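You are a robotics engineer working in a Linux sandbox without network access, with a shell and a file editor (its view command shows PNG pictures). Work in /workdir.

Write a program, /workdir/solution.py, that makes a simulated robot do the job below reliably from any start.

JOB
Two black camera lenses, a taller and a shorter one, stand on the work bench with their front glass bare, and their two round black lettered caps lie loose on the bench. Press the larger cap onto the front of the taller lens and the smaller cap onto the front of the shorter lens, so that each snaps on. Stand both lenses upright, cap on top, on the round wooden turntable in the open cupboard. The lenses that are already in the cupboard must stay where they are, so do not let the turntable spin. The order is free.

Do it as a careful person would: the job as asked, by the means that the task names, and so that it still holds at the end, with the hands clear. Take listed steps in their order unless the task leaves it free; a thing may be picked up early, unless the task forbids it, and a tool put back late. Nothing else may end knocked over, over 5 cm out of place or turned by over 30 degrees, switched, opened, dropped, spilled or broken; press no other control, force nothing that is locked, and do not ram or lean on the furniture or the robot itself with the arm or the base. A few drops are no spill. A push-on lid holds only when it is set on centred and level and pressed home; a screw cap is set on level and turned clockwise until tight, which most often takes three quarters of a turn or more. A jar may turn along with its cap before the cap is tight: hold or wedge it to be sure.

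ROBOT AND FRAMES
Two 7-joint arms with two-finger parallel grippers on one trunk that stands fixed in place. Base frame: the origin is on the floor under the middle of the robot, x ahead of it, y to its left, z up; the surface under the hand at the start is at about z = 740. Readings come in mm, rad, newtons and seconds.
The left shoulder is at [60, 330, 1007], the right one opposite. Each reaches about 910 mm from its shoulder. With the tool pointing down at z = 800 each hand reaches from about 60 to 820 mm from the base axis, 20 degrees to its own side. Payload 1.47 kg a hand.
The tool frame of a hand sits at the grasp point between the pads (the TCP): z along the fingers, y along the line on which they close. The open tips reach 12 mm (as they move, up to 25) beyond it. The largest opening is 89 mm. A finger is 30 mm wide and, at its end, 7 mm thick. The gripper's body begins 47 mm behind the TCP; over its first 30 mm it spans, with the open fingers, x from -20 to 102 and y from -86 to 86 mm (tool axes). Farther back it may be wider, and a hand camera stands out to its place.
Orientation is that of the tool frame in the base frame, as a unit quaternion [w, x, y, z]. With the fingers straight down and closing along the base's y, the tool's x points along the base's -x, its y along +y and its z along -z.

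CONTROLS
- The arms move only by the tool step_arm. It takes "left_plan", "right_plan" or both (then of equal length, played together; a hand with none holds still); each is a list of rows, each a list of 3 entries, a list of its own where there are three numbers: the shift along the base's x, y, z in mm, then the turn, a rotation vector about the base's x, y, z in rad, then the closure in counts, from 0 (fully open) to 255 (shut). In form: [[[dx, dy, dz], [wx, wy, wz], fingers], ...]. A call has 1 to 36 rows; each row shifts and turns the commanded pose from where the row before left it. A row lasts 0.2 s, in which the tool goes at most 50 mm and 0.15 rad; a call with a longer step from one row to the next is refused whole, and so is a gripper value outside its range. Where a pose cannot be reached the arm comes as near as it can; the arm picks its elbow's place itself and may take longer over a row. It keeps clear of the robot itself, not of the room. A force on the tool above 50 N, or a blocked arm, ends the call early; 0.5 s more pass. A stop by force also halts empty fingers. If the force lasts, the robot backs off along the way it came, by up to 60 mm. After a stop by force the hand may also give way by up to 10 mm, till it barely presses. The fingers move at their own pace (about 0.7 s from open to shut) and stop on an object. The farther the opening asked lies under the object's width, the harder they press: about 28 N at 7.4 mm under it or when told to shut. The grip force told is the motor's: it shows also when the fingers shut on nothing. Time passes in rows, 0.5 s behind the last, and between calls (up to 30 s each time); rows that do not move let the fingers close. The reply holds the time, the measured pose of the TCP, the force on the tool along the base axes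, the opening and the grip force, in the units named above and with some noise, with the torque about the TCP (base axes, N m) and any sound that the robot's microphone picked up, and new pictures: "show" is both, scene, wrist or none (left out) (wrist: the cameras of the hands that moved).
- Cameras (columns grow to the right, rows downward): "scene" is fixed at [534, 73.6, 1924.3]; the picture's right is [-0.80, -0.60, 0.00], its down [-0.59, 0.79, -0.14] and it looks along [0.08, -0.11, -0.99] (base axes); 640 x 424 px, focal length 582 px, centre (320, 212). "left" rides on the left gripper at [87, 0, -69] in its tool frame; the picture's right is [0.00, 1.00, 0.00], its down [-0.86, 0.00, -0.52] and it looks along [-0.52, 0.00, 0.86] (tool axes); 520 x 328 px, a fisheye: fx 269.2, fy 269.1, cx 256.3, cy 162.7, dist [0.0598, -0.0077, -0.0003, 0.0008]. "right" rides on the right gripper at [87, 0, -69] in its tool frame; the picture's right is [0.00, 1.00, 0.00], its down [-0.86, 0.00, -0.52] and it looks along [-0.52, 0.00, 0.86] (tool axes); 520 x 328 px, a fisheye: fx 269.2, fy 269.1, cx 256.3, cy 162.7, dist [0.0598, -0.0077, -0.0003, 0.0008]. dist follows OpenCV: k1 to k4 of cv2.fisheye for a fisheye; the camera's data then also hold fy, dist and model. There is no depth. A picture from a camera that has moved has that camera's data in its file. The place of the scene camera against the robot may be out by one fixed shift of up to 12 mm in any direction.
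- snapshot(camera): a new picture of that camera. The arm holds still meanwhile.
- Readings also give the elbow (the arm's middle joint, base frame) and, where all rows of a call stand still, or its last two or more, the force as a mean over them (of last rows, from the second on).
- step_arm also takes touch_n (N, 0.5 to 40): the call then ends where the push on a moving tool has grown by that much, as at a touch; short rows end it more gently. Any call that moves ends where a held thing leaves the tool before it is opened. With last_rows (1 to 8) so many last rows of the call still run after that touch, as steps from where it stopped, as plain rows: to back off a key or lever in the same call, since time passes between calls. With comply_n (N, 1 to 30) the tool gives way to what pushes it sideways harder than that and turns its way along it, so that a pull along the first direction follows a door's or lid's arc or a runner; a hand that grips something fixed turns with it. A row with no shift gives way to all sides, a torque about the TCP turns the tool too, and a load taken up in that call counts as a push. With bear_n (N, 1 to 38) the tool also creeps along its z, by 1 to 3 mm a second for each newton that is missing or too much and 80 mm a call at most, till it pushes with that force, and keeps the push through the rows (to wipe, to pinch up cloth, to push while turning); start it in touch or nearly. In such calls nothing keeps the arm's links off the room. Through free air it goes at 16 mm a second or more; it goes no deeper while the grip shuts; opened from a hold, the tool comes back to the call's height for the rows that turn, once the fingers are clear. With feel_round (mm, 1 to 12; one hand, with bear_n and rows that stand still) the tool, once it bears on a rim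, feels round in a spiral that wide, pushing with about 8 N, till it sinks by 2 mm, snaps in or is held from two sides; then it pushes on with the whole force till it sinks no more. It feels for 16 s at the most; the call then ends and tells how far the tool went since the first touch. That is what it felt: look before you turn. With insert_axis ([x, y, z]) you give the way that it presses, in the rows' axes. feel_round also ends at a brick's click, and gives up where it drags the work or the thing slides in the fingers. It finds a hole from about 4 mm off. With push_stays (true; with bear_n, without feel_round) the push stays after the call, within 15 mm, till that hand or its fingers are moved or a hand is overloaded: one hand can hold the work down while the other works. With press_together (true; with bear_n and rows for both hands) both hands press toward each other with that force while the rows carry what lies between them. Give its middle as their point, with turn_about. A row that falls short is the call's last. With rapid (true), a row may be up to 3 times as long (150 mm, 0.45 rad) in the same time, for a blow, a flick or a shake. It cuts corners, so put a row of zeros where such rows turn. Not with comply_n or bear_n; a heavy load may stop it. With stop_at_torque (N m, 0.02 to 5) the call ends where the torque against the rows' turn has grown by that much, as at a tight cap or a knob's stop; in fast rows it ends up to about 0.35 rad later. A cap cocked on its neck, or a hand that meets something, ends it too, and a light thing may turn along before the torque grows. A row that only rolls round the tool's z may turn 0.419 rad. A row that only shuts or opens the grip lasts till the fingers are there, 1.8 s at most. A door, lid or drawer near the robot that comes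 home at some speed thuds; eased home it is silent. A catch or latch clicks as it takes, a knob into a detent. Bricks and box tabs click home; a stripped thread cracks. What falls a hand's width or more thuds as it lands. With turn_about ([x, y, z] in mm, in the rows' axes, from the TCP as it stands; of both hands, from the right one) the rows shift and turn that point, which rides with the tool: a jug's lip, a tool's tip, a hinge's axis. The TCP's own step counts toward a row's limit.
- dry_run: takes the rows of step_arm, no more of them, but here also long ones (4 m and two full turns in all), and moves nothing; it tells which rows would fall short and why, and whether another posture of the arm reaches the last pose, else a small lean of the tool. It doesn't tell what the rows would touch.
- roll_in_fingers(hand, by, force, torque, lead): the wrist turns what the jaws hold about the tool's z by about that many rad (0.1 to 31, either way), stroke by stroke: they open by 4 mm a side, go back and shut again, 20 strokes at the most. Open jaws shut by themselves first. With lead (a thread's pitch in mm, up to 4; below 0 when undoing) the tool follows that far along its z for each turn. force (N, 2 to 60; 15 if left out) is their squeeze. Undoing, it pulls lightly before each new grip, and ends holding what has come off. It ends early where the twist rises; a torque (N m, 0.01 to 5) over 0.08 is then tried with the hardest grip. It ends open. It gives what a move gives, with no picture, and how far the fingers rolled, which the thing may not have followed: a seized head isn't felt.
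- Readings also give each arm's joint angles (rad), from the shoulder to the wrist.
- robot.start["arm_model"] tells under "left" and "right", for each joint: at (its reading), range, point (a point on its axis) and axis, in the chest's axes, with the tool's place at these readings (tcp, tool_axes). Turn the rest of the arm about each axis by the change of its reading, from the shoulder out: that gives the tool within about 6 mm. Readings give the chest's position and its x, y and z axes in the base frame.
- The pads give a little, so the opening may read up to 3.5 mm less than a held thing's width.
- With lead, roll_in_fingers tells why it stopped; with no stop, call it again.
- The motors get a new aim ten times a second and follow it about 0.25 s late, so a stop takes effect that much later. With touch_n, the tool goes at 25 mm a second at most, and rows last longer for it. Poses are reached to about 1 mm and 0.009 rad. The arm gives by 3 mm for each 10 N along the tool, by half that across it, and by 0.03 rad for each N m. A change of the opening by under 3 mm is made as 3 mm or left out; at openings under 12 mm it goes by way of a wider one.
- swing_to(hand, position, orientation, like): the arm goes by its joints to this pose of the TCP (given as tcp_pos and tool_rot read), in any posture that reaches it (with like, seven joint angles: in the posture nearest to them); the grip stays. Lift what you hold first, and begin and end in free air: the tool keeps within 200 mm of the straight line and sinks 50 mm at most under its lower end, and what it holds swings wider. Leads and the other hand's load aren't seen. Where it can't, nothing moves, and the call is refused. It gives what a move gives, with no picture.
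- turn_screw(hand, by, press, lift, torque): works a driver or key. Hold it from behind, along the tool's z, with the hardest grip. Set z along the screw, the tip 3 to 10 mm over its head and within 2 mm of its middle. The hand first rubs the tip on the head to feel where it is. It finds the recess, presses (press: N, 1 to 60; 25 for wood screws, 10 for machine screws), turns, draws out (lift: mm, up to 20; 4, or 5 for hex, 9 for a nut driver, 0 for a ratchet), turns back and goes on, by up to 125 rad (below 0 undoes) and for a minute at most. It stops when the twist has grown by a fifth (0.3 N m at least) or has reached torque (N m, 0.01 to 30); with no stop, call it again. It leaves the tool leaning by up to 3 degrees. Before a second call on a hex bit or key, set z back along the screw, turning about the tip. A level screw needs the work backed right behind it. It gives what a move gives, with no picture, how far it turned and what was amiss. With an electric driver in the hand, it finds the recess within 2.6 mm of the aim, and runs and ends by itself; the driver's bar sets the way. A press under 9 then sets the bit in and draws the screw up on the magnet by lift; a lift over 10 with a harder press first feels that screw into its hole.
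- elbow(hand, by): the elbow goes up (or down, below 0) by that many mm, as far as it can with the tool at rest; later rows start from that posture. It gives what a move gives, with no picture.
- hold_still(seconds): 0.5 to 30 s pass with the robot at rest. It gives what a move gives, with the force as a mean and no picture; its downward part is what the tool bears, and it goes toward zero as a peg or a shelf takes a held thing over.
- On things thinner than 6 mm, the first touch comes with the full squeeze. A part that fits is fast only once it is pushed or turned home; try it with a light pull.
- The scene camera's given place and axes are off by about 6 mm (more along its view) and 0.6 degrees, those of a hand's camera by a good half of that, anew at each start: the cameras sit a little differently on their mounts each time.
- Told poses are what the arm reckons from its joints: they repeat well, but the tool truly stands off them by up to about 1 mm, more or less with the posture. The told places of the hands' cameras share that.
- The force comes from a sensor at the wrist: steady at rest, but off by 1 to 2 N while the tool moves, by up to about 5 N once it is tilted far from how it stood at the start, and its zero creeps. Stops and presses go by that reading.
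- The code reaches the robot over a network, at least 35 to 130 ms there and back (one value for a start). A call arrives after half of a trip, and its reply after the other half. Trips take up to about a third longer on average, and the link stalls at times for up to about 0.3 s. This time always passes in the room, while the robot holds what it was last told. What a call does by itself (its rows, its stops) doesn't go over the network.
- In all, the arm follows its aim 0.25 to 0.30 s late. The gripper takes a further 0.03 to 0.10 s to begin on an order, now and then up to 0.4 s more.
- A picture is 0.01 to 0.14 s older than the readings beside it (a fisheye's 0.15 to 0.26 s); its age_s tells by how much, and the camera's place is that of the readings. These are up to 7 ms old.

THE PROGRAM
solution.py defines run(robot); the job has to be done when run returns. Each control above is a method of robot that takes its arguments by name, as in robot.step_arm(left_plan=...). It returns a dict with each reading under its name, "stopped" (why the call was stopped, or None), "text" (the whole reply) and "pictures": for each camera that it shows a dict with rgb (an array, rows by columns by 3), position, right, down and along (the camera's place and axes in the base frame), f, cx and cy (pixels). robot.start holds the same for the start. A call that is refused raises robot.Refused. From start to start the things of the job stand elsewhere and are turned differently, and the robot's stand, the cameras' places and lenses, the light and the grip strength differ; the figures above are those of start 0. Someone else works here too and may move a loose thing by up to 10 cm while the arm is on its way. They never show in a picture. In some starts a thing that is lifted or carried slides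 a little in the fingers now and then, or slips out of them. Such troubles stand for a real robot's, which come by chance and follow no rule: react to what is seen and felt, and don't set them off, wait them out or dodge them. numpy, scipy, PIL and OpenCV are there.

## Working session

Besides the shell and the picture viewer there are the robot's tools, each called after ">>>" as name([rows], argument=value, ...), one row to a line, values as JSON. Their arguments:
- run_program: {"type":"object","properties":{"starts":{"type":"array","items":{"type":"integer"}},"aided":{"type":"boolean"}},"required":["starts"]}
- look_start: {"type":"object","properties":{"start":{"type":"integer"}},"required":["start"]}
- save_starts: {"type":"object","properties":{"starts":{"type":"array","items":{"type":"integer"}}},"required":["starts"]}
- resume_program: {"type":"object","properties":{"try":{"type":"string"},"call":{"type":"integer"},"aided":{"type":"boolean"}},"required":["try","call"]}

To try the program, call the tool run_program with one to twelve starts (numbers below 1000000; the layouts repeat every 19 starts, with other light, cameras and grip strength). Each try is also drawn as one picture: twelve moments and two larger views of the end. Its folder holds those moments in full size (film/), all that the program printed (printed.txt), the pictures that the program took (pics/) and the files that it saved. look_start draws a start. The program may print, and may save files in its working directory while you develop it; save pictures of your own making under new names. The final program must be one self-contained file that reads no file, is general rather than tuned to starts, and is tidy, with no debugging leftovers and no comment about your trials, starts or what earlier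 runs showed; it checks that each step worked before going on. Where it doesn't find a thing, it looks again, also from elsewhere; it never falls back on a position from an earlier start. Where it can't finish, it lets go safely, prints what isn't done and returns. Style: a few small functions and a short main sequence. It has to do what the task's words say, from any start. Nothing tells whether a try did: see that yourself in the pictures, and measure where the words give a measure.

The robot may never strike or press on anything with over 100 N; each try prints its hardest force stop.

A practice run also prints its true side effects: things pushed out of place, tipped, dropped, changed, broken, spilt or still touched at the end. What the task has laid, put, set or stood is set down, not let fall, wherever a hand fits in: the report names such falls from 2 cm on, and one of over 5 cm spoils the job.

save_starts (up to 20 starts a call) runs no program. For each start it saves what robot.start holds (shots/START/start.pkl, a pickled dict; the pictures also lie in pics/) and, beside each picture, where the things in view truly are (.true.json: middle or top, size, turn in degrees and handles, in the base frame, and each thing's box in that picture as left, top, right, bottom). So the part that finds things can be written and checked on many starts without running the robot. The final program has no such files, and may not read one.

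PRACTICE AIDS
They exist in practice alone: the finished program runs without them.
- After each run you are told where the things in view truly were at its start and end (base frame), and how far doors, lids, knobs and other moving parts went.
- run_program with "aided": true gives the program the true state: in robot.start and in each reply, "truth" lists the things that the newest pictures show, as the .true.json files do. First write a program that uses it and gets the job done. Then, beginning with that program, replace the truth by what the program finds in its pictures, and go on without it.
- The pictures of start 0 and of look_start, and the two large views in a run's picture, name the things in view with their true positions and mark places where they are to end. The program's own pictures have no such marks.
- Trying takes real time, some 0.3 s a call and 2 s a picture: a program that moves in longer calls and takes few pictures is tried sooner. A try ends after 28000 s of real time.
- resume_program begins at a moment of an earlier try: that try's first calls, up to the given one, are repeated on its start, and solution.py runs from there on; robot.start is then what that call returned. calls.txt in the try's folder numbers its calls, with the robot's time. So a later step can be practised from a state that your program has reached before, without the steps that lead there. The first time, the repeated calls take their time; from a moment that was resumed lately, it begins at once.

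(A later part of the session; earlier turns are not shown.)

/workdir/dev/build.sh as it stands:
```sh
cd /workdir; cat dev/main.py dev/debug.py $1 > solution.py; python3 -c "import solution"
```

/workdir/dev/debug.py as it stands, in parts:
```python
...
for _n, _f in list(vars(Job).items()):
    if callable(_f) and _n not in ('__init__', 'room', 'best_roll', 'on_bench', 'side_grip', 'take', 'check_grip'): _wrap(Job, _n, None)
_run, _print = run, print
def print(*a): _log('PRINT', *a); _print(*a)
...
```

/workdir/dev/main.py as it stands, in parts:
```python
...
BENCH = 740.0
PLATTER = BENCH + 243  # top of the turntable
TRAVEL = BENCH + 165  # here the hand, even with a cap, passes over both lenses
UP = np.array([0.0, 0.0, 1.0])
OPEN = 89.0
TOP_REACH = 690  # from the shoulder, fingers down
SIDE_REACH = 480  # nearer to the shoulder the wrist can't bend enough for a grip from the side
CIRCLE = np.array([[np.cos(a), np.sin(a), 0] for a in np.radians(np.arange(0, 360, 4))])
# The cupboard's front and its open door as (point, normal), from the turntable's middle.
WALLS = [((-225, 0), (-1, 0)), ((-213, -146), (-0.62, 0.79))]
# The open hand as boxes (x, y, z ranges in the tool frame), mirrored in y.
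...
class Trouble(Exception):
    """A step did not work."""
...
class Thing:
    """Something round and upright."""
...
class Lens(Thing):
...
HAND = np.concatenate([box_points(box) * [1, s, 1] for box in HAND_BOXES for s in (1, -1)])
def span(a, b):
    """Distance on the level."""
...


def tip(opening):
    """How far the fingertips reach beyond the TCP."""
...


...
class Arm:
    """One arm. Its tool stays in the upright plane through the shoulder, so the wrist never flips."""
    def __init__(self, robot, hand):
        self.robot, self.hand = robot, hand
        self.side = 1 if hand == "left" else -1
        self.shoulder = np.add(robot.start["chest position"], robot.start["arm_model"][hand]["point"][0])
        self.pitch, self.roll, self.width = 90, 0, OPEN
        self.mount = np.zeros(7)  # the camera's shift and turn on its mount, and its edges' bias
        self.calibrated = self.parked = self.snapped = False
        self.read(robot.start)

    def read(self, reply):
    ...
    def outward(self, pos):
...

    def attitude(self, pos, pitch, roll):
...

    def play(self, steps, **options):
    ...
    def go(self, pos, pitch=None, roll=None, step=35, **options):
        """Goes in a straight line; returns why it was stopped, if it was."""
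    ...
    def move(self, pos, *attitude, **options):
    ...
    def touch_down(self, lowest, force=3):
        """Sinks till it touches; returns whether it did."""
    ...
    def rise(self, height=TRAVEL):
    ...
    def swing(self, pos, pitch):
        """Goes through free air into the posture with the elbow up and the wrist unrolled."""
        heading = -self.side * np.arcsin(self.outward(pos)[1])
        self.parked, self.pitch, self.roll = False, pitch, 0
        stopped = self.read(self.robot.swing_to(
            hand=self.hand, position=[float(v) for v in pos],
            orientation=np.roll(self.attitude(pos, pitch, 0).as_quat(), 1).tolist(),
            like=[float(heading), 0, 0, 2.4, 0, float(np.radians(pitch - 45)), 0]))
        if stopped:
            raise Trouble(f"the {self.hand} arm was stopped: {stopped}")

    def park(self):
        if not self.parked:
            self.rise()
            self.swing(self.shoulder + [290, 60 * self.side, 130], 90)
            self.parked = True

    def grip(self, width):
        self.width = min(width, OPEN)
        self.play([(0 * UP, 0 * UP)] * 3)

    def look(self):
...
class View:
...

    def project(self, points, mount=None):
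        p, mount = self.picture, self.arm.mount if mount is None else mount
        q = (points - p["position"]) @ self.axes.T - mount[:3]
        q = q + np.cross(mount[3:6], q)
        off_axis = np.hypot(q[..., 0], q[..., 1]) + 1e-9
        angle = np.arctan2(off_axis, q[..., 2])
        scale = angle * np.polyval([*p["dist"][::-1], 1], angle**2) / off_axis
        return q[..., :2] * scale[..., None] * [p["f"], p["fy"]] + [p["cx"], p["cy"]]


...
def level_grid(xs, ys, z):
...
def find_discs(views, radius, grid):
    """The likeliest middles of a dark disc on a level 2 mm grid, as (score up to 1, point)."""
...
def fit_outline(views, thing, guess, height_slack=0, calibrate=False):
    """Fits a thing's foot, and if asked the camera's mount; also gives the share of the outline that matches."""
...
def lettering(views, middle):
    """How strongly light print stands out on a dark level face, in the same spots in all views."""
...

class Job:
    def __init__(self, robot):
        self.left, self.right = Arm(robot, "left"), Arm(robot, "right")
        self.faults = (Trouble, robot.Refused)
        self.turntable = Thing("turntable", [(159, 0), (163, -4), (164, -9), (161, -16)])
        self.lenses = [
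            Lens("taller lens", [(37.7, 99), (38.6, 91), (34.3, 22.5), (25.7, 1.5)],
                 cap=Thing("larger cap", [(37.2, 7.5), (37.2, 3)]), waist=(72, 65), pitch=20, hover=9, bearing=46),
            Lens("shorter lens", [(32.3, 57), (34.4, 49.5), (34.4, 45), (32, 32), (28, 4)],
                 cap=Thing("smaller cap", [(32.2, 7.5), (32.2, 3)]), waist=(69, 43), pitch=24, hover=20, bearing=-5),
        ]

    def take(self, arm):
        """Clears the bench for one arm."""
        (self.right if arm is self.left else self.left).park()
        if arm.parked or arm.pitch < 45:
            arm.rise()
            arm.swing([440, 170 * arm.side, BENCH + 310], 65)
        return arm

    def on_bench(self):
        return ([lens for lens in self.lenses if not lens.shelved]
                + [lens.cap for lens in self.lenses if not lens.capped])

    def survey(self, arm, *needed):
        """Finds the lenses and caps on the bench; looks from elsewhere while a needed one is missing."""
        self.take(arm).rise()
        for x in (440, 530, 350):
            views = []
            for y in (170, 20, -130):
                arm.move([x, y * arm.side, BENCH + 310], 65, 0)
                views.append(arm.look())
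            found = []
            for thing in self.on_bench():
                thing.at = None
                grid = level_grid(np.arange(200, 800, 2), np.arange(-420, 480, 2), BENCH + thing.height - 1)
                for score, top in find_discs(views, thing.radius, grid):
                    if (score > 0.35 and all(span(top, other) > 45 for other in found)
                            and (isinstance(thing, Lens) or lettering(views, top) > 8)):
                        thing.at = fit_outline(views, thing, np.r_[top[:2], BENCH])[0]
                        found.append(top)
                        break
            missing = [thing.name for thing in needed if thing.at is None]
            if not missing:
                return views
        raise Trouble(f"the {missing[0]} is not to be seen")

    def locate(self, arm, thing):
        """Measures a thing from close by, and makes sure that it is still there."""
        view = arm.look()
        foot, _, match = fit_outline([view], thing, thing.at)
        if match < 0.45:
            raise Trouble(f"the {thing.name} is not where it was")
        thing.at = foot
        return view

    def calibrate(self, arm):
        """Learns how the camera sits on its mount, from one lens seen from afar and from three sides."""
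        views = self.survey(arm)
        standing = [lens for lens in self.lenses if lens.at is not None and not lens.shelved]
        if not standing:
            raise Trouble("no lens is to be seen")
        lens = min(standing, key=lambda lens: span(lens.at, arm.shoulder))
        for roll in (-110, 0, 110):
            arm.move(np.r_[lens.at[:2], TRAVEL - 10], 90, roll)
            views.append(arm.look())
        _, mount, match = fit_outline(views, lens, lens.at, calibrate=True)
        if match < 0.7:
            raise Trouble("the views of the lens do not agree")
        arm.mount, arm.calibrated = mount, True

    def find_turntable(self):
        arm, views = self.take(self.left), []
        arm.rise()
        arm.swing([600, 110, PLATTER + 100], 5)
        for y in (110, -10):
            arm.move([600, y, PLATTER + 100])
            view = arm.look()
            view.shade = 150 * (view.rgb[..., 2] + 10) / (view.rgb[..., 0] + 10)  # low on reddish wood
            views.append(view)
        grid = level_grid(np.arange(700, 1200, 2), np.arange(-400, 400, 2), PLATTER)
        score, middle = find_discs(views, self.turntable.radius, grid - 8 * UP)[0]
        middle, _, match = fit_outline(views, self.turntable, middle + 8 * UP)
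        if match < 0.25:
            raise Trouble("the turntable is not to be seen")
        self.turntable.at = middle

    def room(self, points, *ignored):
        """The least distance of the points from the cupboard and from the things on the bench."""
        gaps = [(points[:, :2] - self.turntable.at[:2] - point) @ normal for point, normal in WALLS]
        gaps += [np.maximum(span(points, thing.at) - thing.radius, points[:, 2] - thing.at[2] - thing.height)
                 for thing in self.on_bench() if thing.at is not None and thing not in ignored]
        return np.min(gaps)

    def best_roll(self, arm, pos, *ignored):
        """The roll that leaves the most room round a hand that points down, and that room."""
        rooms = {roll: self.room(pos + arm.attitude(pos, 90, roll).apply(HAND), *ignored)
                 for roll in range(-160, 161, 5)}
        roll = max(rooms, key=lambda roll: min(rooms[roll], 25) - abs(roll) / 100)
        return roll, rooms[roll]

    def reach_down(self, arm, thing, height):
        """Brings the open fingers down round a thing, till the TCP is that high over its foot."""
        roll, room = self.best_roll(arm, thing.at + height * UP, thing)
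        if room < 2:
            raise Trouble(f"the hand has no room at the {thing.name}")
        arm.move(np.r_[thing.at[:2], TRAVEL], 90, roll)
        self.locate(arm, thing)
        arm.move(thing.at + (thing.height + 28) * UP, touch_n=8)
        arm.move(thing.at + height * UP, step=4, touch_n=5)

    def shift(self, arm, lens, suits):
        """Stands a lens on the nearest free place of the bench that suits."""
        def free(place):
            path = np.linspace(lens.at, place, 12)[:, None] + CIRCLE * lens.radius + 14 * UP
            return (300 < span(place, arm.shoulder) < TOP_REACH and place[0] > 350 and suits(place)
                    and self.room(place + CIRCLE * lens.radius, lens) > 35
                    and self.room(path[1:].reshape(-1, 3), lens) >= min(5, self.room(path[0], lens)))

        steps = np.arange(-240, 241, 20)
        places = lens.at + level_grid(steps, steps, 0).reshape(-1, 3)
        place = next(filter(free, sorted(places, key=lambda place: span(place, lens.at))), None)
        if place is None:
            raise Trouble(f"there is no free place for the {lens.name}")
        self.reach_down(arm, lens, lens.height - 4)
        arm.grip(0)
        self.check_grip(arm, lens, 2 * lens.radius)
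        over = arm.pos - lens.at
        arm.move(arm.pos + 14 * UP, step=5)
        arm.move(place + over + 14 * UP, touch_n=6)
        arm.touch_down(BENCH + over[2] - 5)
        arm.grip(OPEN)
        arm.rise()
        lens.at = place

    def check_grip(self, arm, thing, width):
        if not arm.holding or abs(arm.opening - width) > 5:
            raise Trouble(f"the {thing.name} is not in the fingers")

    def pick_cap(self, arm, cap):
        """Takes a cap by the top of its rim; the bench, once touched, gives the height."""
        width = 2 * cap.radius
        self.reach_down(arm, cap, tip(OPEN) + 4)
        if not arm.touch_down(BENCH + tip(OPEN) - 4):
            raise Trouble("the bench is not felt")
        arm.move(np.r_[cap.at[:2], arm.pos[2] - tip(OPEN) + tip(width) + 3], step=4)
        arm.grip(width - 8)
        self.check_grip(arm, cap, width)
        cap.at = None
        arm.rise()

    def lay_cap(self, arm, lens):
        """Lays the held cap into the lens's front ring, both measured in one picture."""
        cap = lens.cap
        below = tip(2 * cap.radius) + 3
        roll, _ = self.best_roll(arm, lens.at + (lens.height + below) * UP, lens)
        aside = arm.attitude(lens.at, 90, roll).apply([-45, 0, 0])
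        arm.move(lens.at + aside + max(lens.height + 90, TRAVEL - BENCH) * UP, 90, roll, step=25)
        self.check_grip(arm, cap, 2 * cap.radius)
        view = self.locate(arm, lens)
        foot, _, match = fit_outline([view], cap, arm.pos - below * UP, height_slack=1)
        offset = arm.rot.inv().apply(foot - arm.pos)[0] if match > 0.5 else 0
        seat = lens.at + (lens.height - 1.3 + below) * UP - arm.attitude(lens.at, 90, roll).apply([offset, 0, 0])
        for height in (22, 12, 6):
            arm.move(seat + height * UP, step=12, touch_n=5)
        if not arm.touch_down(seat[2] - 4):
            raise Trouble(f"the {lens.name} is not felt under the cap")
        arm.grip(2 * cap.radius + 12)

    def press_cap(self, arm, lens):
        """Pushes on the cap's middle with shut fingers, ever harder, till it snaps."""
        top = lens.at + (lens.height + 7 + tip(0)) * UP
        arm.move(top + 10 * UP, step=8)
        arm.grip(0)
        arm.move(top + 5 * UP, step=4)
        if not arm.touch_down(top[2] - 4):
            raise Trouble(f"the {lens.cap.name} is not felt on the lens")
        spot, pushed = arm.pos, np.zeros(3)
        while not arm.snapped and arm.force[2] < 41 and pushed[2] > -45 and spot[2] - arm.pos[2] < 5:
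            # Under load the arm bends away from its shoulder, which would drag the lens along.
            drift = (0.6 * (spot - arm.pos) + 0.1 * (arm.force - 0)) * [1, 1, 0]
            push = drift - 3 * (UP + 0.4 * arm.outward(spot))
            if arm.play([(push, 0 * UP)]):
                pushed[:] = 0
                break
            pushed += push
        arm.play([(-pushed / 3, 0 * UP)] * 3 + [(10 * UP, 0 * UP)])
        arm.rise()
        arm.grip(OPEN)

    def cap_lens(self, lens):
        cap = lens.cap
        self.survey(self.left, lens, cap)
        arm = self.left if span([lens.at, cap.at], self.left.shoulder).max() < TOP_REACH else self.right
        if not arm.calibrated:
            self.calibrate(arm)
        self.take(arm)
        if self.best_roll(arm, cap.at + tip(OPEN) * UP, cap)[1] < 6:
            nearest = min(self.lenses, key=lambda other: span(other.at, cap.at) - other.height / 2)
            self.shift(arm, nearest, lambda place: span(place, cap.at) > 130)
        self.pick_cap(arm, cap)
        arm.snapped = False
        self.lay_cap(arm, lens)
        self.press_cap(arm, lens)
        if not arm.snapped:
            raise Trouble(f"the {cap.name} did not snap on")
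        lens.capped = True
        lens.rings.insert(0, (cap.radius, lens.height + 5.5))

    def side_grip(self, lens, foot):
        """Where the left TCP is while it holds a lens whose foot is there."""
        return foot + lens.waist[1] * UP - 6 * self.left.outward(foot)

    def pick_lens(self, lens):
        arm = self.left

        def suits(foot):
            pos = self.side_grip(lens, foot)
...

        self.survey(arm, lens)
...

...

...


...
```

View /workdir/pics/m.png

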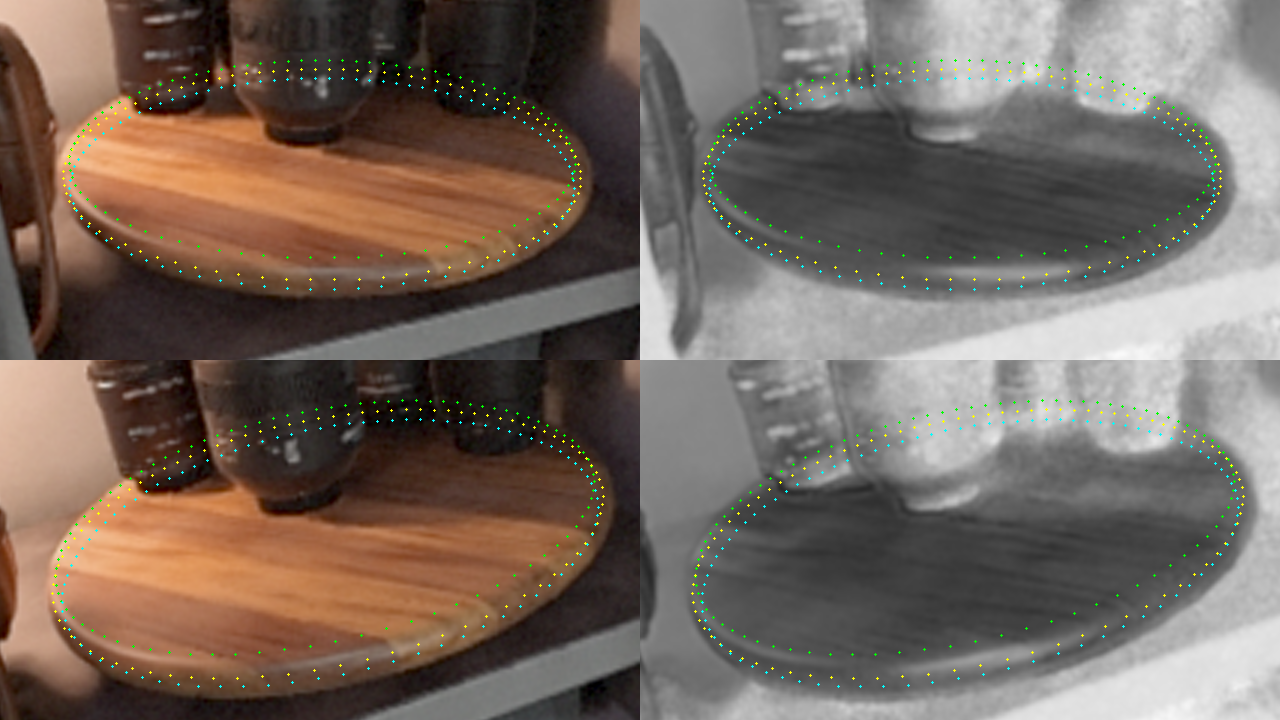

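```bash
cd /workdir && cp dev/main.py dev/main_v1.py && python3 - <<'E'
s=open('dev/main.py').read()
def rep(a,b):
    global s
    assert s.count(a)==1,(s.count(a),a)
    s=s.replace(a,b)
rep('''TRAVEL = BENCH + 165  # here the hand, even with a cap, passes over both lenses
''','''TRAVEL = BENCH + 165  # here the hand, even with a cap, passes over both lenses
HIGH = BENCH + 310  # here the arm may swing, and the camera sees the whole bench
''')
rep("WALLS = [((-225, 0), (-1, 0)), ((-213, -146), (-0.62, 0.79))]","WALLS = np.array([[(-215, 0, 0), (-1, 0, 0)], [(-213, -146, 0), (-0.62, 0.79, 0)]])")
rep('''        self.calibrated = self.parked = self.snapped = False
''','''        self.calibrated = self.snapped = False
        self.load = self.hang = None  # what it has picked up, and how far that reaches below the TCP
        self.base = np.array([430, 170 * self.side, HIGH])
''')
rep('''        self.parked, self.pitch, self.roll = False, pitch, 0
''','''        self.pitch, self.roll = pitch, 0
''')
a=s.index("    def park(self):"); b=s.index("    def grip(self, width):")
s=s[:a]+s[b:]
a=s.index("class Job:")
s=s[:a]+'''class Job:
    def __init__(self, robot):
        self.left, self.right = Arm(robot, "left"), Arm(robot, "right")
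        self.arm = None  # the one that is over the bench
        self.faults = (Trouble, robot.Refused)
        self.turntable = Thing("turntable", [(160, 0), (165, -4), (166, -10), (163, -18)])
        self.lenses = [
            Lens("taller lens", [(37.7, 99), (38.6, 91), (34.3, 22.5), (25.7, 1.5)],
                 cap=Thing("larger cap", [(37.2, 7.5), (37.2, 3)]), waist=(72, 65), pitch=20, hover=9, bearing=46),
            Lens("shorter lens", [(32.3, 57), (34.4, 49.5), (34.4, 45), (32, 32), (28, 4)],
                 cap=Thing("smaller cap", [(32.2, 7.5), (32.2, 3)]), waist=(69, 43), pitch=24, hover=20, bearing=-5),
        ]

    def on_bench(self):
        return ([lens for lens in self.lenses if not lens.shelved]
                + [lens.cap for lens in self.lenses if not lens.capped])

    def room(self, points, *ignored):
        """The least distance of the points from the cupboard and from the things on the bench."""
        gaps = [(points - self.turntable.at - point) @ normal for point, normal in WALLS]
        gaps += [np.maximum(span(points, thing.at) - thing.radius, points[:, 2] - thing.at[2] - thing.height)
                 for thing in self.on_bench() if thing.at is not None and thing not in ignored]
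        return np.min(gaps)

    def best_roll(self, pos, *ignored):
        """The roll that leaves the most room round a hand that points down, and that room."""
        rooms = {roll: self.room(pos + self.arm.attitude(pos, 90, roll).apply(HAND), *ignored)
                 for roll in range(-160, 161, 5)}
        roll = max(rooms, key=lambda roll: min(rooms[roll], 25) - abs(roll) / 100)
        return roll, rooms[roll]

    def travel(self, pos, pitch, roll):
        """Goes over the things on the bench, and turns the hand only well clear of the cupboard."""
        self.arm.rise()
        ends = np.array([self.arm.pos, pos])
        for point, normal in WALLS:
            ends += np.outer(np.maximum(0, 125 - (ends - self.turntable.at - point) @ normal), normal)
        if span(ends[0], self.arm.pos) > 1:
            self.arm.move(ends[0])
        self.arm.move(ends[1], pitch, roll)
        if span(ends[1], pos) > 1:
            self.arm.move(pos, touch_n=8)

    def take(self, arm):
        """Brings an arm high over the bench, and the other one out of its way."""
        if self.arm and self.arm.pos[2] < HIGH - 10:
            self.travel(self.arm.base, 55, 0)
        if arm is not self.arm:
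            other = self.right if arm is self.left else self.left
            other.swing(other.shoulder + [220, 30 * other.side, 150], 90)
        self.arm = arm
        arm.swing(arm.base, 55)

    def find_turntable(self):
        self.take(self.left)
        self.left.swing([580, 120, PLATTER + 100], 5)
        views = []
        for y in (120, 0):
            self.left.move([580, y, PLATTER + 100])
            views.append(self.left.look().for_wood())
        grid = level_grid(np.arange(700, 1200, 2), np.arange(-400, 400, 2), PLATTER - 8)
        middle = find_discs(views, self.turntable.radius, grid)[0][1] + 8 * UP
        middle, _, match = fit_outline(views, self.turntable, middle)
        if match < 0.25:
            raise Trouble("the turntable is not to be seen")
        self.turntable.at = middle

    def survey(self, *needed):
        """Finds the lenses and caps on the bench; looks from elsewhere while a needed one is missing."""
        arm = self.arm
        self.take(arm)
        sought = [thing for thing in self.on_bench() if thing is not arm.load]
        for spots in SURVEYS:
            views, sightings, taken = [], [], []
            for x, y in spots:
                arm.move([x, y * arm.side, HIGH])
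                views.append(arm.look())
            for thing in sought:
                thing.at = None
                grid = level_grid(np.arange(200, 800, 2), np.arange(-420, 480, 2), BENCH + thing.height - 1)
                sightings += [(score, top, thing) for score, top in find_discs(views, thing.radius, grid)]
            for score, top, thing in sorted(sightings, key=lambda sighting: -sighting[0]):
                if score > 0.35 and thing.at is None and all(span(top, other) > 50 for other in taken):
                    foot, _, match = fit_outline(views, thing, np.r_[top[:2], BENCH])
                    if match > 0.4:
                        taken.append(top)
                        if isinstance(thing, Lens) or lettering(views, top) > 6:
                            thing.at = foot
            missing = [thing.name for thing in needed if thing.at is None]
            if not missing:
                return views
        raise Trouble(f"the {missing[0]} is not to be seen")

    def locate(self, thing, view):
        """Measures a thing from close by; returns whether it is still where it was."""
        foot, _, match = fit_outline([view], thing, thing.at)
        if match > 0.45:
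            thing.at = foot
        return match > 0.45

    def close_in(self, thing, approach):
        """Goes up to a thing and measures it, following it if it has been moved; returns the picture."""
        for _ in range(3):
            approach()
            view = self.arm.look()
            if self.locate(thing, view):
                return view
            self.survey(thing)
        raise Trouble(f"the {thing.name} is not where it was seen")

    def calibrate(self):
        """Learns how the camera sits on its mount, from one lens seen from afar and from three sides."""
        arm, views = self.arm, self.survey()
        standing = [lens for lens in self.lenses if lens.at is not None and not lens.shelved]
        if not standing:
            raise Trouble("no lens is to be seen")
        lens = min(standing, key=lambda lens: span(lens.at, arm.shoulder))
        for roll in (-110, 0, 110):
            self.travel(np.r_[lens.at[:2], TRAVEL], 90, roll)
            views.append(arm.look())
            if not self.locate(lens, views[-1]):
                raise Trouble(f"the {lens.name} is not where it was seen")
        _, mount, match = fit_outline(views, lens, lens.at, calibrate=True)
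        if match < 0.5:
            raise Trouble(f"the views of the {lens.name} do not agree")
        arm.mount, arm.calibrated = mount, True

    def reach_down(self, thing, height):
        """Brings the open fingers down round a thing, till the TCP is that high over its foot."""
        def approach():
            roll, room = self.best_roll(thing.at + height * UP, thing)
            if room < 2:
                raise Trouble(f"the hand has no room at the {thing.name}")
            self.travel(np.r_[thing.at[:2], TRAVEL], 90, roll)

        self.close_in(thing, approach)
        self.arm.move(thing.at + (thing.height + 28) * UP, touch_n=8)
        self.arm.move(thing.at + height * UP, step=4, touch_n=5)

    def seize(self, thing, width):
        arm = self.arm
        arm.grip(width - 12)
        if not arm.holding or abs(arm.opening - width) > 5:
            raise Trouble(f"the {thing.name} is not in the fingers")
        arm.load, arm.hang = thing, arm.pos[2] - thing.at[2]

    def free_place(self, thing, suits=lambda place: True):
        """The nearest place on the bench that suits and has room for a thing."""
        steps = np.arange(-240, 241, 20)
        places = np.r_[thing.at[:2], BENCH] + level_grid(steps, steps, 0).reshape(-1, 3)
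        for place in sorted(places, key=lambda place: span(place, thing.at)):
            if (300 < span(place, self.arm.shoulder) < TOP_REACH and place[0] > 330
                    and self.room(place + CIRCLE * thing.radius, thing) > 35 and suits(place)):
                return place
        raise Trouble(f"there is no free place for the {thing.name}")

    def set_down(self, place):
        """Sets what the hand holds on the bench."""
        arm = self.arm
        pos = place + arm.hang * UP
        arm.rise(BENCH + 125 + arm.hang)
        self.travel(np.r_[pos[:2], arm.pos[2]], arm.pitch, self.best_roll(pos, arm.load)[0] if arm.pitch == 90 else 0)
        arm.go(pos + 12 * UP, touch_n=3) or arm.touch_down(pos[2] - 6)
        self.release(OPEN)
        arm.rise()

    def release(self, width):
        self.arm.grip(width)
        self.arm.load = None

    def shift(self, lens, suits):
        """Stands a lens on the nearest free place of the bench that suits."""
        self.reach_down(lens, lens.height - 6)
        place = self.free_place(lens, suits)
        self.seize(lens, 2 * lens.radius)
        self.set_down(place)
        lens.at = place

    def pick_cap(self, cap):
        """Takes a cap by the top of its rim; the bench, once touched, gives the height."""
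        arm, width = self.arm, 2 * cap.radius
        self.reach_down(cap, tip(OPEN) + 4)
        if not arm.touch_down(BENCH + tip(OPEN) - 4):
            raise Trouble("the bench is not felt")
        arm.move(np.r_[cap.at[:2], arm.pos[2] - tip(OPEN) + tip(width) + 3], step=4)
        self.seize(cap, width)

    def lay_cap(self, lens):
        """Lays the held cap into the lens's front ring, both measured in one picture."""
        arm, cap = self.arm, lens.cap

        def approach():
            roll, _ = self.best_roll(lens.at + (lens.height + arm.hang) * UP, lens, cap)
            aside = arm.attitude(lens.at, 90, roll).apply([-45, 0, 0])
            self.travel(lens.at + aside + max(lens.height + 90, TRAVEL - BENCH) * UP, 90, roll)

        view = self.close_in(lens, approach)
        foot, _, match = fit_outline([view], cap, arm.pos - arm.hang * UP, height_slack=1)
        offset = arm.rot.inv().apply(foot - arm.pos)[0] if match > 0.5 else 0
        seat = lens.at + (lens.height - 1.3 + arm.hang) * UP - arm.attitude(lens.at, 90, arm.roll).apply([offset, 0, 0])
        for height in (22, 12, 6):
            arm.move(seat + height * UP, step=12, touch_n=5)
        if not arm.touch_down(seat[2] - 4):
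            raise Trouble(f"the {lens.name} is not felt under the cap")
        self.release(2 * cap.radius + 12)

    def press_cap(self, lens):
        """Pushes on the cap's middle with shut fingers, ever harder, till it snaps."""
        arm, top = self.arm, lens.at + (lens.height + 7 + tip(0)) * UP
        arm.move(top + 10 * UP, step=8)
        arm.grip(0)
        arm.move(top + 5 * UP, step=4)
        if not arm.touch_down(top[2] - 4):
            raise Trouble(f"the {lens.cap.name} is not felt on the lens")
        spot, pushed = arm.pos, np.zeros(3)
        while not arm.snapped and arm.force[2] < 41 and pushed[2] > -45 and spot[2] - arm.pos[2] < 5:
            # Under load the arm bends away from its shoulder, which would drag the lens along.
            drift = (0.6 * (spot - arm.pos) + 0.1 * arm.force) * [1, 1, 0]
            push = drift - 3 * (UP + 0.4 * arm.outward(spot))
            if arm.play([(push, 0 * UP)]):
                pushed[:] = 0
                break
            pushed += push
        arm.play([(-pushed / 3, 0 * UP)] * 3 + [(10 * UP, 0 * UP)])
        arm.rise()
        arm.grip(OPEN)

    def cap_lens(self, lens):
        cap = lens.cap
        self.survey(lens, cap)
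        self.take(self.left if span([lens.at, cap.at], self.left.shoulder).max() < TOP_REACH else self.right)
        if not self.arm.calibrated:
            self.calibrate()
            self.survey(lens, cap)
        if self.best_roll(cap.at + tip(OPEN) * UP, cap)[1] < 6:
            nearest = min(self.lenses, key=lambda other: span(other.at, cap.at) - other.height / 2)
            self.shift(nearest, lambda place: span(place, cap.at) > 130)
        self.pick_cap(cap)
        self.arm.snapped = False
        self.lay_cap(lens)
        self.press_cap(lens)
        if not self.arm.snapped:
            raise Trouble(f"the {cap.name} did not snap on")
        lens.capped = True
        lens.rings.insert(0, (cap.radius, lens.height + 5.5))

    def side_grip(self, lens, foot):
        """Where the left TCP is while it holds a lens whose foot is there."""
        return foot + lens.waist[1] * UP - 6 * self.left.outward(foot)

    def pick_lens(self, lens):
        arm = self.left

        def suits(foot):
            pos = self.side_grip(lens, foot)
            shadow = (pos + arm.attitude(pos, lens.pitch, 0).apply(HAND)) * [1, 1, 0] + (BENCH + 25) * UP
            return span(foot, arm.shoulder) > SIDE_REACH and self.room(shadow, lens) > 12

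        def approach():
            if not suits(lens.at):
                self.shift(lens, lambda foot: suits(foot) and suits(foot - 10 * arm.outward(foot)))
                self.take(arm)
            pos = self.side_grip(lens, lens.at) - 30 * arm.outward(lens.at)
            arm.swing(np.r_[pos[:2], HIGH], lens.pitch)
            arm.move(pos + 100 * UP)

        self.take(arm)
        self.survey(lens)
        self.close_in(lens, approach)
        pos = self.side_grip(lens, lens.at)
        arm.move(pos - 20 * arm.outward(pos) + 55 * UP, touch_n=6)
        arm.move(pos, touch_n=5)
        self.seize(lens, lens.waist[0])
        arm.move(pos + 20 * UP, step=6)

    def measure_turntable(self):
        arm, views = self.left, []
        self.take(arm)
        arm.swing(self.turntable.at + [-390, 90, 90], 10)
        for y in (90, -10):
            arm.move(self.turntable.at + [-270, y, 90])
            views.append(arm.look().for_wood())
        arm.move(self.turntable.at + [-390, 90, 90])
        self.turntable.at = fit_outline(views, self.turntable, self.turntable.at)[0]

    def shelve(self, lens):
        arm = self.left
        self.pick_lens(lens)
        angle = np.radians(lens.bearing)
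        place = self.turntable.at + 118 * np.array([-np.cos(angle), np.sin(angle), 0])
        pos = self.side_grip(lens, place)
        gate = np.array([self.turntable.at[0] - 300, pos[1], pos[2] + lens.hover])
        arm.move(np.r_[min(arm.pos[0], gate[0]), arm.pos[1], BENCH + 120 + lens.waist[1]], step=20)
        fit_outline([arm.look()], lens, arm.pos - arm.hang * UP + 6 * arm.outward(arm.pos), height_slack=10)
        arm.move(gate, step=20)
        fit_outline([arm.look()], lens, arm.pos - arm.hang * UP + 6 * arm.outward(arm.pos), height_slack=10)
        arm.move(pos + [-60, 0, lens.hover], touch_n=5)
        arm.move(pos + lens.hover * UP, touch_n=5)
        if not arm.touch_down(pos[2] - 8, 2.5):
            raise Trouble("the turntable is not felt")
        self.release(lens.waist[0] + 11)
        lens.shelved, lens.at = True, place
        arm.move(arm.pos - 35 * arm.outward(pos), step=5)
        arm.move(gate, step=15)
        self.locate(lens, arm.look())
        arm.move(self.turntable.at + [-390, 90, 90])

    def let_go(self):
        """Leaves the cupboard, sets down what the hand holds and opens it."""
        arm = self.arm
        if self.turntable.at is not None and arm.pitch < 45 and arm.pos[0] > self.turntable.at[0] - 320:
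            arm.move(np.r_[self.turntable.at[0] - 330, arm.pos[1:]], touch_n=10)
        if arm.load and arm.holding:
            self.set_down(self.free_place(arm.load, lambda place: arm.pitch == 90 or span(place, arm.shoulder) > SIDE_REACH))
        self.release(OPEN)
        arm.rise()

    def attempt(self, step, *things):
        for _ in range(3):
            try:
                return step(*things)
            except self.faults as fault:
                print(f"{step.__name__}: {fault}")
                self.let_go()
        raise Trouble("gave up")


def run(robot):
    job = Job(robot)
    job.attempt(job.find_turntable)
    job.attempt(job.calibrate)
    for lens in job.lenses:
        job.attempt(job.cap_lens, lens)
    job.attempt(job.measure_turntable)
    for lens in job.lenses:
        job.attempt(job.shelve, lens)
    job.take(job.left)
    print("done")
'''
rep('''# The cupboard's front and''','''SURVEYS = [[(430, 170), (520, 50), (390, -90)], [(540, 150), (350, 50), (500, -120)], [(330, 220), (590, 80), (440, -20)]]
# The cupboard's front and''')
rep('''    def project(self, points, mount=None):''','''    def for_wood(self):
        """Makes reddish wood the thing that is sought."""
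        self.shade = 150 * (self.rgb[..., 2] + 10) / (self.rgb[..., 0] + 10)
        return self

    def project(self, points, mount=None):''')
open('dev/main.py','w').write(s)
d=open('dev/debug.py').read()
d=d.replace("'side_grip', 'take', 'check_grip')","'side_grip', 'take', 'travel', 'locate', 'release', 'close_in', 'attempt')")
open('dev/debug.py','w').write(d)
E
sh dev/build.sh
```

```text
(no output)
```

>>> run_program(starts=[14,1,0], aided=true)

```text
start 14: the program ran to its end; ended at 78 s after 45 calls; force stops 0; side effects: none; picture: runs/013_start14/film.png
truly, at the start (base frame, mm): ultra-wide lens middle [530.0, -70.0, 771.0], turned -90.0 degrees; wide-angle lens middle [530.0, 70.0, 792.0], turned -90.0 degrees; turntable platter top [991.0, -49.0, 983.0], turned -90.0 degrees; cupboard wing latch middle [540.0, -395.0, 1172.0], turned to 90.0 degrees (shut 0.0, open 90.0); right cupboard door middle [646.0, -305.0, 990.0], turned to 128.0 degrees (shut 0.0, open 128.0)
truly, at the end (base frame, mm): 
truly, parts that move: cupboard wing latch turns from 0 (shut) to 90 (open) degrees: 90 at the start, 90 to 90 on the way, 90 at the end; right cupboard door turns from 0 (shut) to 128 (open) degrees: 128 at the start, 128 to 128 on the way, 128 at the end; wide-angle lens focus ring turns from 0 (shut) to 120 (open) degrees: 0 at the start, 0 to 0 on the way, 0 at the end; ultra-wide lens focus ring turns from 0 (shut) to 120 (open) degrees: 0 at the start, 0 to 0 on the way, 0 at the end; left cupboard door turns from 0 (shut) to 125 (open) degrees: 0 at the start, 0 to 0 on the way, 0 at the end; reportage lens focus ring turns from 0 (shut) to 120 (open) degrees: 0 at the start, 0 to 0 on the way, 0 at the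 end; reportage lens focus switch slides from 0 (shut) to 5 (open) mm: 0 at the start, 0 to 0 on the way, 0 at the end; leather bag lid turns from 0 (shut) to 130 (open) degrees: -0 at the start, -0 to -0 on the way, -0 at the end
calibrate: the taller lens is not where it was seen
calibrate: the taller lens is not where it was seen
calibrate: the taller lens is not where it was seen
TROUBLE gave up

start 1: the program ran to its end; ended at 267 s after 157 calls; force stops 0; side effects: none; picture: runs/013_start1/film.png
truly, at the start (base frame, mm): ultra-wide lens middle [530.0, -20.0, 771.0], turned -90.0 degrees; wide-angle lens middle [530.0, 120.0, 792.0], turned -90.0 degrees; turntable platter top [991.0, 1.0, 983.0], turned -90.0 degrees; cupboard wing latch middle [540.0, -345.0, 1172.0], turned to 90.0 degrees (shut 0.0, open 90.0)
truly, at the end (base frame, mm): ultra-wide lens middle [867.0, -9.0, 1014.0], turned -77.0 degrees; wide-angle lens middle [902.0, 86.0, 1035.0], turned -82.0 degrees; cupboard wing latch middle [540.0, -345.0, 1172.0], turned to 90.0 degrees (shut 0.0, open 90.0); left cupboard door middle [773.0, 389.0, 990.0], turned to 0.0 degrees (shut 0.0, open 125.0); right cupboard door middle [646.0, -255.0, 990.0], turned to 128.0 degrees (shut 0.0, open 128.0); clear uv filter middle [545.0, 445.0, 743.0], turned -80.0 degrees
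truly, parts that move: cupboard wing latch turns from 0 (shut) to 90 (open) degrees: 90 at the start, 90 to 90 on the way, 90 at the end; right cupboard door turns from 0 (shut) to 128 (open) degrees: 128 at the start, 128 to 128 on the way, 128 at the end; wide-angle lens focus ring turns from 0 (shut) to 120 (open) degrees: 0 at the start, 0 to 0 on the way, 0 at the end; ultra-wide lens focus ring turns from 0 (shut) to 120 (open) degrees: 0 at the start, 0 to 0 on the way, 0 at the end; left cupboard door turns from 0 (shut) to 125 (open) degrees: 0 at the start, 0 to 0 on the way, 0 at the end; reportage lens focus ring turns from 0 (shut) to 120 (open) degrees: 0 at the start, 0 to 0 on the way, 0 at the end; portrait lens focus ring turns from 0 (shut) to 120 (open) degrees: 0 at the start, 0 to 0 on the way, 0 at the end; reportage lens focus switch slides from 0 (shut) to 5 (open) mm: 0 at the start, 0 to 0 on the way, 0 at the end
done

start 0: the program ran to its end; ended at 135 s after 80 calls; force stops 0; side effects: lens/cap tipped; picture: runs/013_start0/film.png
truly, at the start (base frame, mm): ultra-wide lens middle [530.0, -20.0, 771.0], turned -90.0 degrees; wide-angle lens middle [619.0, 135.0, 792.0], turned -96.0 degrees; turntable platter top [991.0, 1.0, 983.0], turned -90.0 degrees; cupboard wing latch middle [540.0, -345.0, 1172.0], turned to 90.0 degrees (shut 0.0, open 90.0)
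truly, at the end (base frame, mm): 
truly, parts that move: cupboard wing latch turns from 0 (shut) to 90 (open) degrees: 90 at the start, 90 to 90 on the way, 90 at the end; right cupboard door turns from 0 (shut) to 128 (open) degrees: 128 at the start, 128 to 128 on the way, 128 at the end; wide-angle lens focus ring turns from 0 (shut) to 120 (open) degrees: 0 at the start, 0 to 0 on the way, 0 at the end; ultra-wide lens focus ring turns from 0 (shut) to 120 (open) degrees: 0 at the start, 0 to 0 on the way, 0 at the end; ultra-wide lens aperture ring turns from 0 (shut) to 51 (open) degrees: 0 at the start, 0 to 0 on the way, 0 at the end; left cupboard door turns from 0 (shut) to 125 (open) degrees: 0 at the start, 0 to 0 on the way, 0 at the end; reportage lens focus ring turns from 0 (shut) to 120 (open) degrees: 0 at the start, 0 to 0 on the way, 0 at the end; portrait lens focus ring turns from 0 (shut) to 120 (open) degrees: 0 at the start, 0 to 0 on the way, 0 at the end
cap_lens: the left hand did not get to [576. 149. 929.]: stopped in row 14 (left hand): the held thing left the tool; the commanded pose is now the measured one
cap_lens: the larger cap is not to be seen
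cap_lens: the larger cap is not to be seen
TROUBLE gave up
```

```bash
cd /workdir; ls runs | tail -4; grep -v '^#' runs/013_start14/log.txt | head -40; echo ------; grep -v '^#' runs/013_start1/log.txt | grep -v 'discs\|letter\|>> touch' | cut -c1-170
```

```text
012_start14
013_start0
013_start1
013_start14
== find_turntable 
    T ultra-wide lens [530.0, -70.0, 771.0] 0
    T wide-angle lens [530.0, 70.0, 792.0] 0
    T wide-angle lens front cap [592.0, 30.0, 744.0] 0
    T ultra-wide lens front cap [612.0, -150.0, 744.0] 0
    discs 166 0.30@980,-46 0.24@1010,-54 0.20@958,-12 0.15@928,-14
    fit turntable [0, 1] [987.1 -46.9 983. ] d [ 7.1 -0.9  0. ] match 0.65  
== calibrate 
== survey 
    discs 38.6 0.63@534,72 0.29@542,-46 0.26@622,366 0.23@516,-30
    discs 34.4 0.70@534,-66 0.40@652,364 0.38@538,368 0.36@534,66
    discs 37.2 0.86@668,408 0.67@596,32 0.56@620,-142 0.53@546,-68
    discs 32.2 0.82@616,-146 0.54@668,408 0.49@598,30 0.43@540,-70
    fit larger cap [2, 3, 4] [668.1 408.4 740. ] d [0.1 0.4 0. ] match 1.00  
    letter 1.0 [668.  408.  746.5] [2, 3, 4]
    fit smaller cap [2, 3, 4] [ 616.1 -146.8  740. ] d [ 0.1 -0.8  0. ] match 0.80  
    letter 26.6 [ 616.  -146.   746.5] [2, 3, 4]
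    fit shorter lens [2, 3, 4] [534.4 -67.1 740. ] d [ 0.4 -1.1  0. ] match 0.70  
    fit larger cap [2, 3, 4] [595.7  32.7 740. ] d [-0.3  0.7  0. ] match 0.76  
    letter 13.9 [596.   32.  746.5] [2, 3, 4]
    fit taller lens [2, 3, 4] [533.5  71.7 740. ] d [-0.5 -0.3  0. ] match 0.81  
    fit taller lens [5] [529.9  72.3 740. ] d [-3.5  0.6  0. ] match 0.54  
    fit taller lens [6] [533.2  70.1 740. ] d [ 3.3 -2.2  0. ] match 0.43  
PRINT calibrate: the taller lens is not where it was seen
== let_go 
== calibrate 
== survey 
    discs 38.6 0.65@534,72 0.29@542,-46 0.27@630,344 0.24@516,-28
    discs 34.4 0.69@534,-66 0.39@654,362 0.34@526,80 0.34@538,368
    discs 37.2 0.86@668,406 0.67@596,32 0.55@620,-144 0.52@546,-66
    discs 32.2 0.81@616,-146 0.54@668,408 0.49@596,30 0.43@532,-88
    fit larger cap [7, 8, 9] [668.2 408.  740. ] d [0.2 2.  0. ] match 1.00  
    letter 0.9 [668.  406.  746.5] [7, 8, 9]
    fit smaller cap [7, 8, 9] [ 616.5 -147.7  740. ] d [ 0.5 -1.7  0. ] match 0.71  
    letter 23.8 [ 616.  -146.   746.5] [7, 8, 9]
    fit shorter lens [7, 8, 9] [534.6 -67.6 740. ] d [ 0.6 -1.6  0. ] match 0.65  
    fit larger cap [7, 8, 9] [596.3  32.1 740. ] d [0.3 0.1 0. ] match 0.68  
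    letter 11.9 [596.   32.  746.5] [7, 8, 9]
    fit taller lens [7, 8, 9] [533.7  71.2 740. ] d [-0.3 -0.8  0. ] match 0.75  
    fit taller lens [10] [529.7  72.1 740. ] d [-4.   0.9  0. ] match 0.48  
------
== find_turntable 
    T ultra-wide lens [530.0, -20.0, 771.0] 0
    T wide-angle lens [530.0, 120.0, 792.0] 0
    T wide-angle lens front cap [331.0, 80.0, 744.0] 0
    T ultra-wide lens front cap [351.0, -100.0, 744.0] 0
    fit turntable [0, 1] [981.8   1.4 983. ] d [ 5.8 -0.6  0. ] match 0.59  
== calibrate 
== survey 
    fit larger cap [2, 3, 4] [664.9 453.8 740. ] d [0.9 1.8 0. ] match 0.97  
    fit smaller cap [2, 3, 4] [352.5 -98.8 740. ] d [ 0.5 -0.8  0. ] match 0.88  
    fit taller lens [2, 3, 4] [530.3 120.4 740. ] d [0.3 0.4 0. ] match 0.84  
    fit larger cap [2, 3, 4] [332.9  79.8 740. ] d [-1.1 -0.2  0. ] match 0.94  
    fit shorter lens [2, 3, 4] [530.8 -19.2 740. ] d [ 0.8 -1.2  0. ] match 0.81  
    fit taller lens [5] [529.7 119.1 740. ] d [-0.6 -1.2  0. ] match 0.59  
    fit taller lens [6] [529.5 121.1 740. ] d [-0.2  2.   0. ] match 0.73  
    fit taller lens [7] [530. 119. 740.] d [ 0.5 -2.1  0. ] match 0.61  
    fit taller lens [2, 3, 4, 5, 6, 7] [529.7 119.9 740. ] d [-0.3  0.9  0. ] match 0.87 ('MOUNT', array([ 0.1, -2.1, -2.2]), array([ 4.1, -1.6, -0.7]), np.float64(-0.26)
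== cap_lens  taller lens
== survey  taller lens larger cap
    fit larger cap [8, 9, 10] [664.5 454.7 740. ] d [0.5 0.7 0. ] match 1.00  
    fit smaller cap [8, 9, 10] [350.9 -99.5 740. ] d [-1.1  0.5  0. ] match 1.00  
    fit taller lens [8, 9, 10] [529.8 120.2 740. ] d [-0.2  0.2  0. ] match 0.99  
    fit larger cap [8, 9, 10] [330.8  80.6 740. ] d [-1.2  0.6  0. ] match 1.00  
    fit shorter lens [8, 9, 10] [529.9 -19.6 740. ] d [-0.1 -1.6  0. ] match 0.89  
    roll 0 room 77
== pick_cap  larger cap
== reach_down  larger cap 
    roll 0 room 77
    fit larger cap [11] [330.8  79.7 740. ] d [ 0.  -0.9  0. ] match 1.00  
== seize  larger cap 
== lay_cap  taller lens
    roll 0 room 52
    T wide-angle lens front cap [489.0, 139.0, 912.0] 0
    fit taller lens [12] [529.3 118.9 740. ] d [-0.5 -1.3  0. ] match 0.89  
    fit larger cap [12] [488.9 137.4 908.2] d [ 0.1 -2.2  0.4] match 0.81  ('inhand', array([ 0.9,  1.9, 19.7]))
== press_cap  taller lens
    >> heard: snap
== cap_lens  shorter lens
== survey  shorter lens smaller cap
    T wide-angle lens [528.0, 119.0, 792.0] 0
    T wide-angle lens front cap [528.0, 119.0, 841.0] 0
    fit smaller cap [13, 14, 15] [350.6 -99.4 740. ] d [ 0.6 -1.4  0. ] match 0.99  
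    fit taller lens [13, 14, 15] [527.2 118.8 740. ] d [1.2 0.8 0. ] match 0.98  
    fit shorter lens [13, 14, 15] [529.5 -19.7 740. ] d [ 1.5 -1.7  0. ] match 0.89  
    roll 0 room 75
== pick_cap  smaller cap
== reach_down  smaller cap 
    roll 0 room 75
    fit smaller cap [16] [ 350.8 -100.1  740. ] d [ 0.2 -0.8  0. ] match 0.96  
== seize  smaller cap 
== lay_cap  shorter lens
    roll 0 room 40
    T ultra-wide lens front cap [493.0, 7.0, 887.0] 0
    fit shorter lens [17] [529.5 -20.4 740. ] d [ 0.  -0.7  0. ] match 0.97  
    fit smaller cap [17] [493.3   6.7 883. ] d [-0.2 -0.7  0.7] match 0.70  ('inhand', array([ 0.2,  0.7, 21.8]))
== press_cap  shorter lens
    >> heard: snap
== measure_turntable 
    T ultra-wide lens [528.0, -20.0, 771.0] 0
    fit turntable [18, 19] [983.2   1.5 983. ] d [1.4 0.1 0. ] match 0.56  
== shelve  taller lens
== pick_lens  taller lens
== survey  taller lens
    T ultra-wide lens front cap [528.0, -20.0, 799.0] 0
    fit taller lens [20, 21, 22] [527.6 119.  740. ] d [-0.4  1.   0. ] match 0.90  
    fit shorter lens [20, 21, 22] [528.3 -20.1 740. ] d [ 0.3 -0.1  0. ] match 0.87  
    fit taller lens [23] [527.8 118.1 740. ] d [ 0.2 -0.9  0. ] match 0.85  
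== seize  taller lens 
    T wide-angle lens [527.0, 118.0, 911.0] 0
    T wide-angle lens front cap [527.0, 118.0, 960.0] 0
    fit taller lens [24] [527.2 117.2 858.4] d [-0.2 -1.  -0.5] match 0.76  ('inhand', array([-60.2,   1.1,  28.3]))
    T wide-angle lens [690.0, 85.0, 1043.0] 1
    T wide-angle lens front cap [690.0, 85.0, 1092.0] 1
    fit taller lens [25] [688.6  83.4 992.2] d [-1.5 -1.8  1.1] match 0.55  ('inhand', array([-58.7,   1.8,  27.5]))
    T wide-angle lens [901.0, 86.0, 1035.0] 0
    T wide-angle lens front cap [901.0, 86.0, 1084.0] 0
    fit taller lens [26] [900.2  85.9 983. ] d [-1.1 -0.5  0. ] match 0.82  
== shelve  shorter lens
== pick_lens  shorter lens
== survey  shorter lens
    fit shorter lens [27, 28, 29] [527.9 -19.7 740. ] d [-0.1 -1.7  0. ] match 0.91  
    fit shorter lens [30] [528.  -20.8 740. ] d [ 0.1 -1.1  0. ] match 0.94  
== seize  shorter lens 
    T ultra-wide lens [528.0, -21.0, 891.0] 0
    T ultra-wide lens front cap [528.0, -21.0, 919.0] 0
    fit shorter lens [31] [528.3 -21.5 859.7] d [-0.1 -1.3 -0.6] match 0.73  ('inhand', array([-37.4,   1.1,  23.9]))
    T ultra-wide lens [688.0, -11.0, 1033.0] 0
    T ultra-wide lens front cap [688.0, -11.0, 1061.0] 0
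    fit shorter lens [32] [ 688.   -11.8 1005.3] d [-0.1 -1.9  2.6] match 0.47  ('inhand', array([-34.4,   1.6,  22.9]))
    T ultra-wide lens [867.0, -9.0, 1014.0] 0
    T wide-angle lens [902.0, 86.0, 1035.0] 0
    T ultra-wide lens front cap [867.0, -9.0, 1042.0] 0
    T wide-angle lens front cap [902.0, 86.0, 1084.0] 0
    fit shorter lens [33] [865.2 -10.6 983. ] d [-0.5 -1.8  0. ] match 0.52  
PRINT done
```

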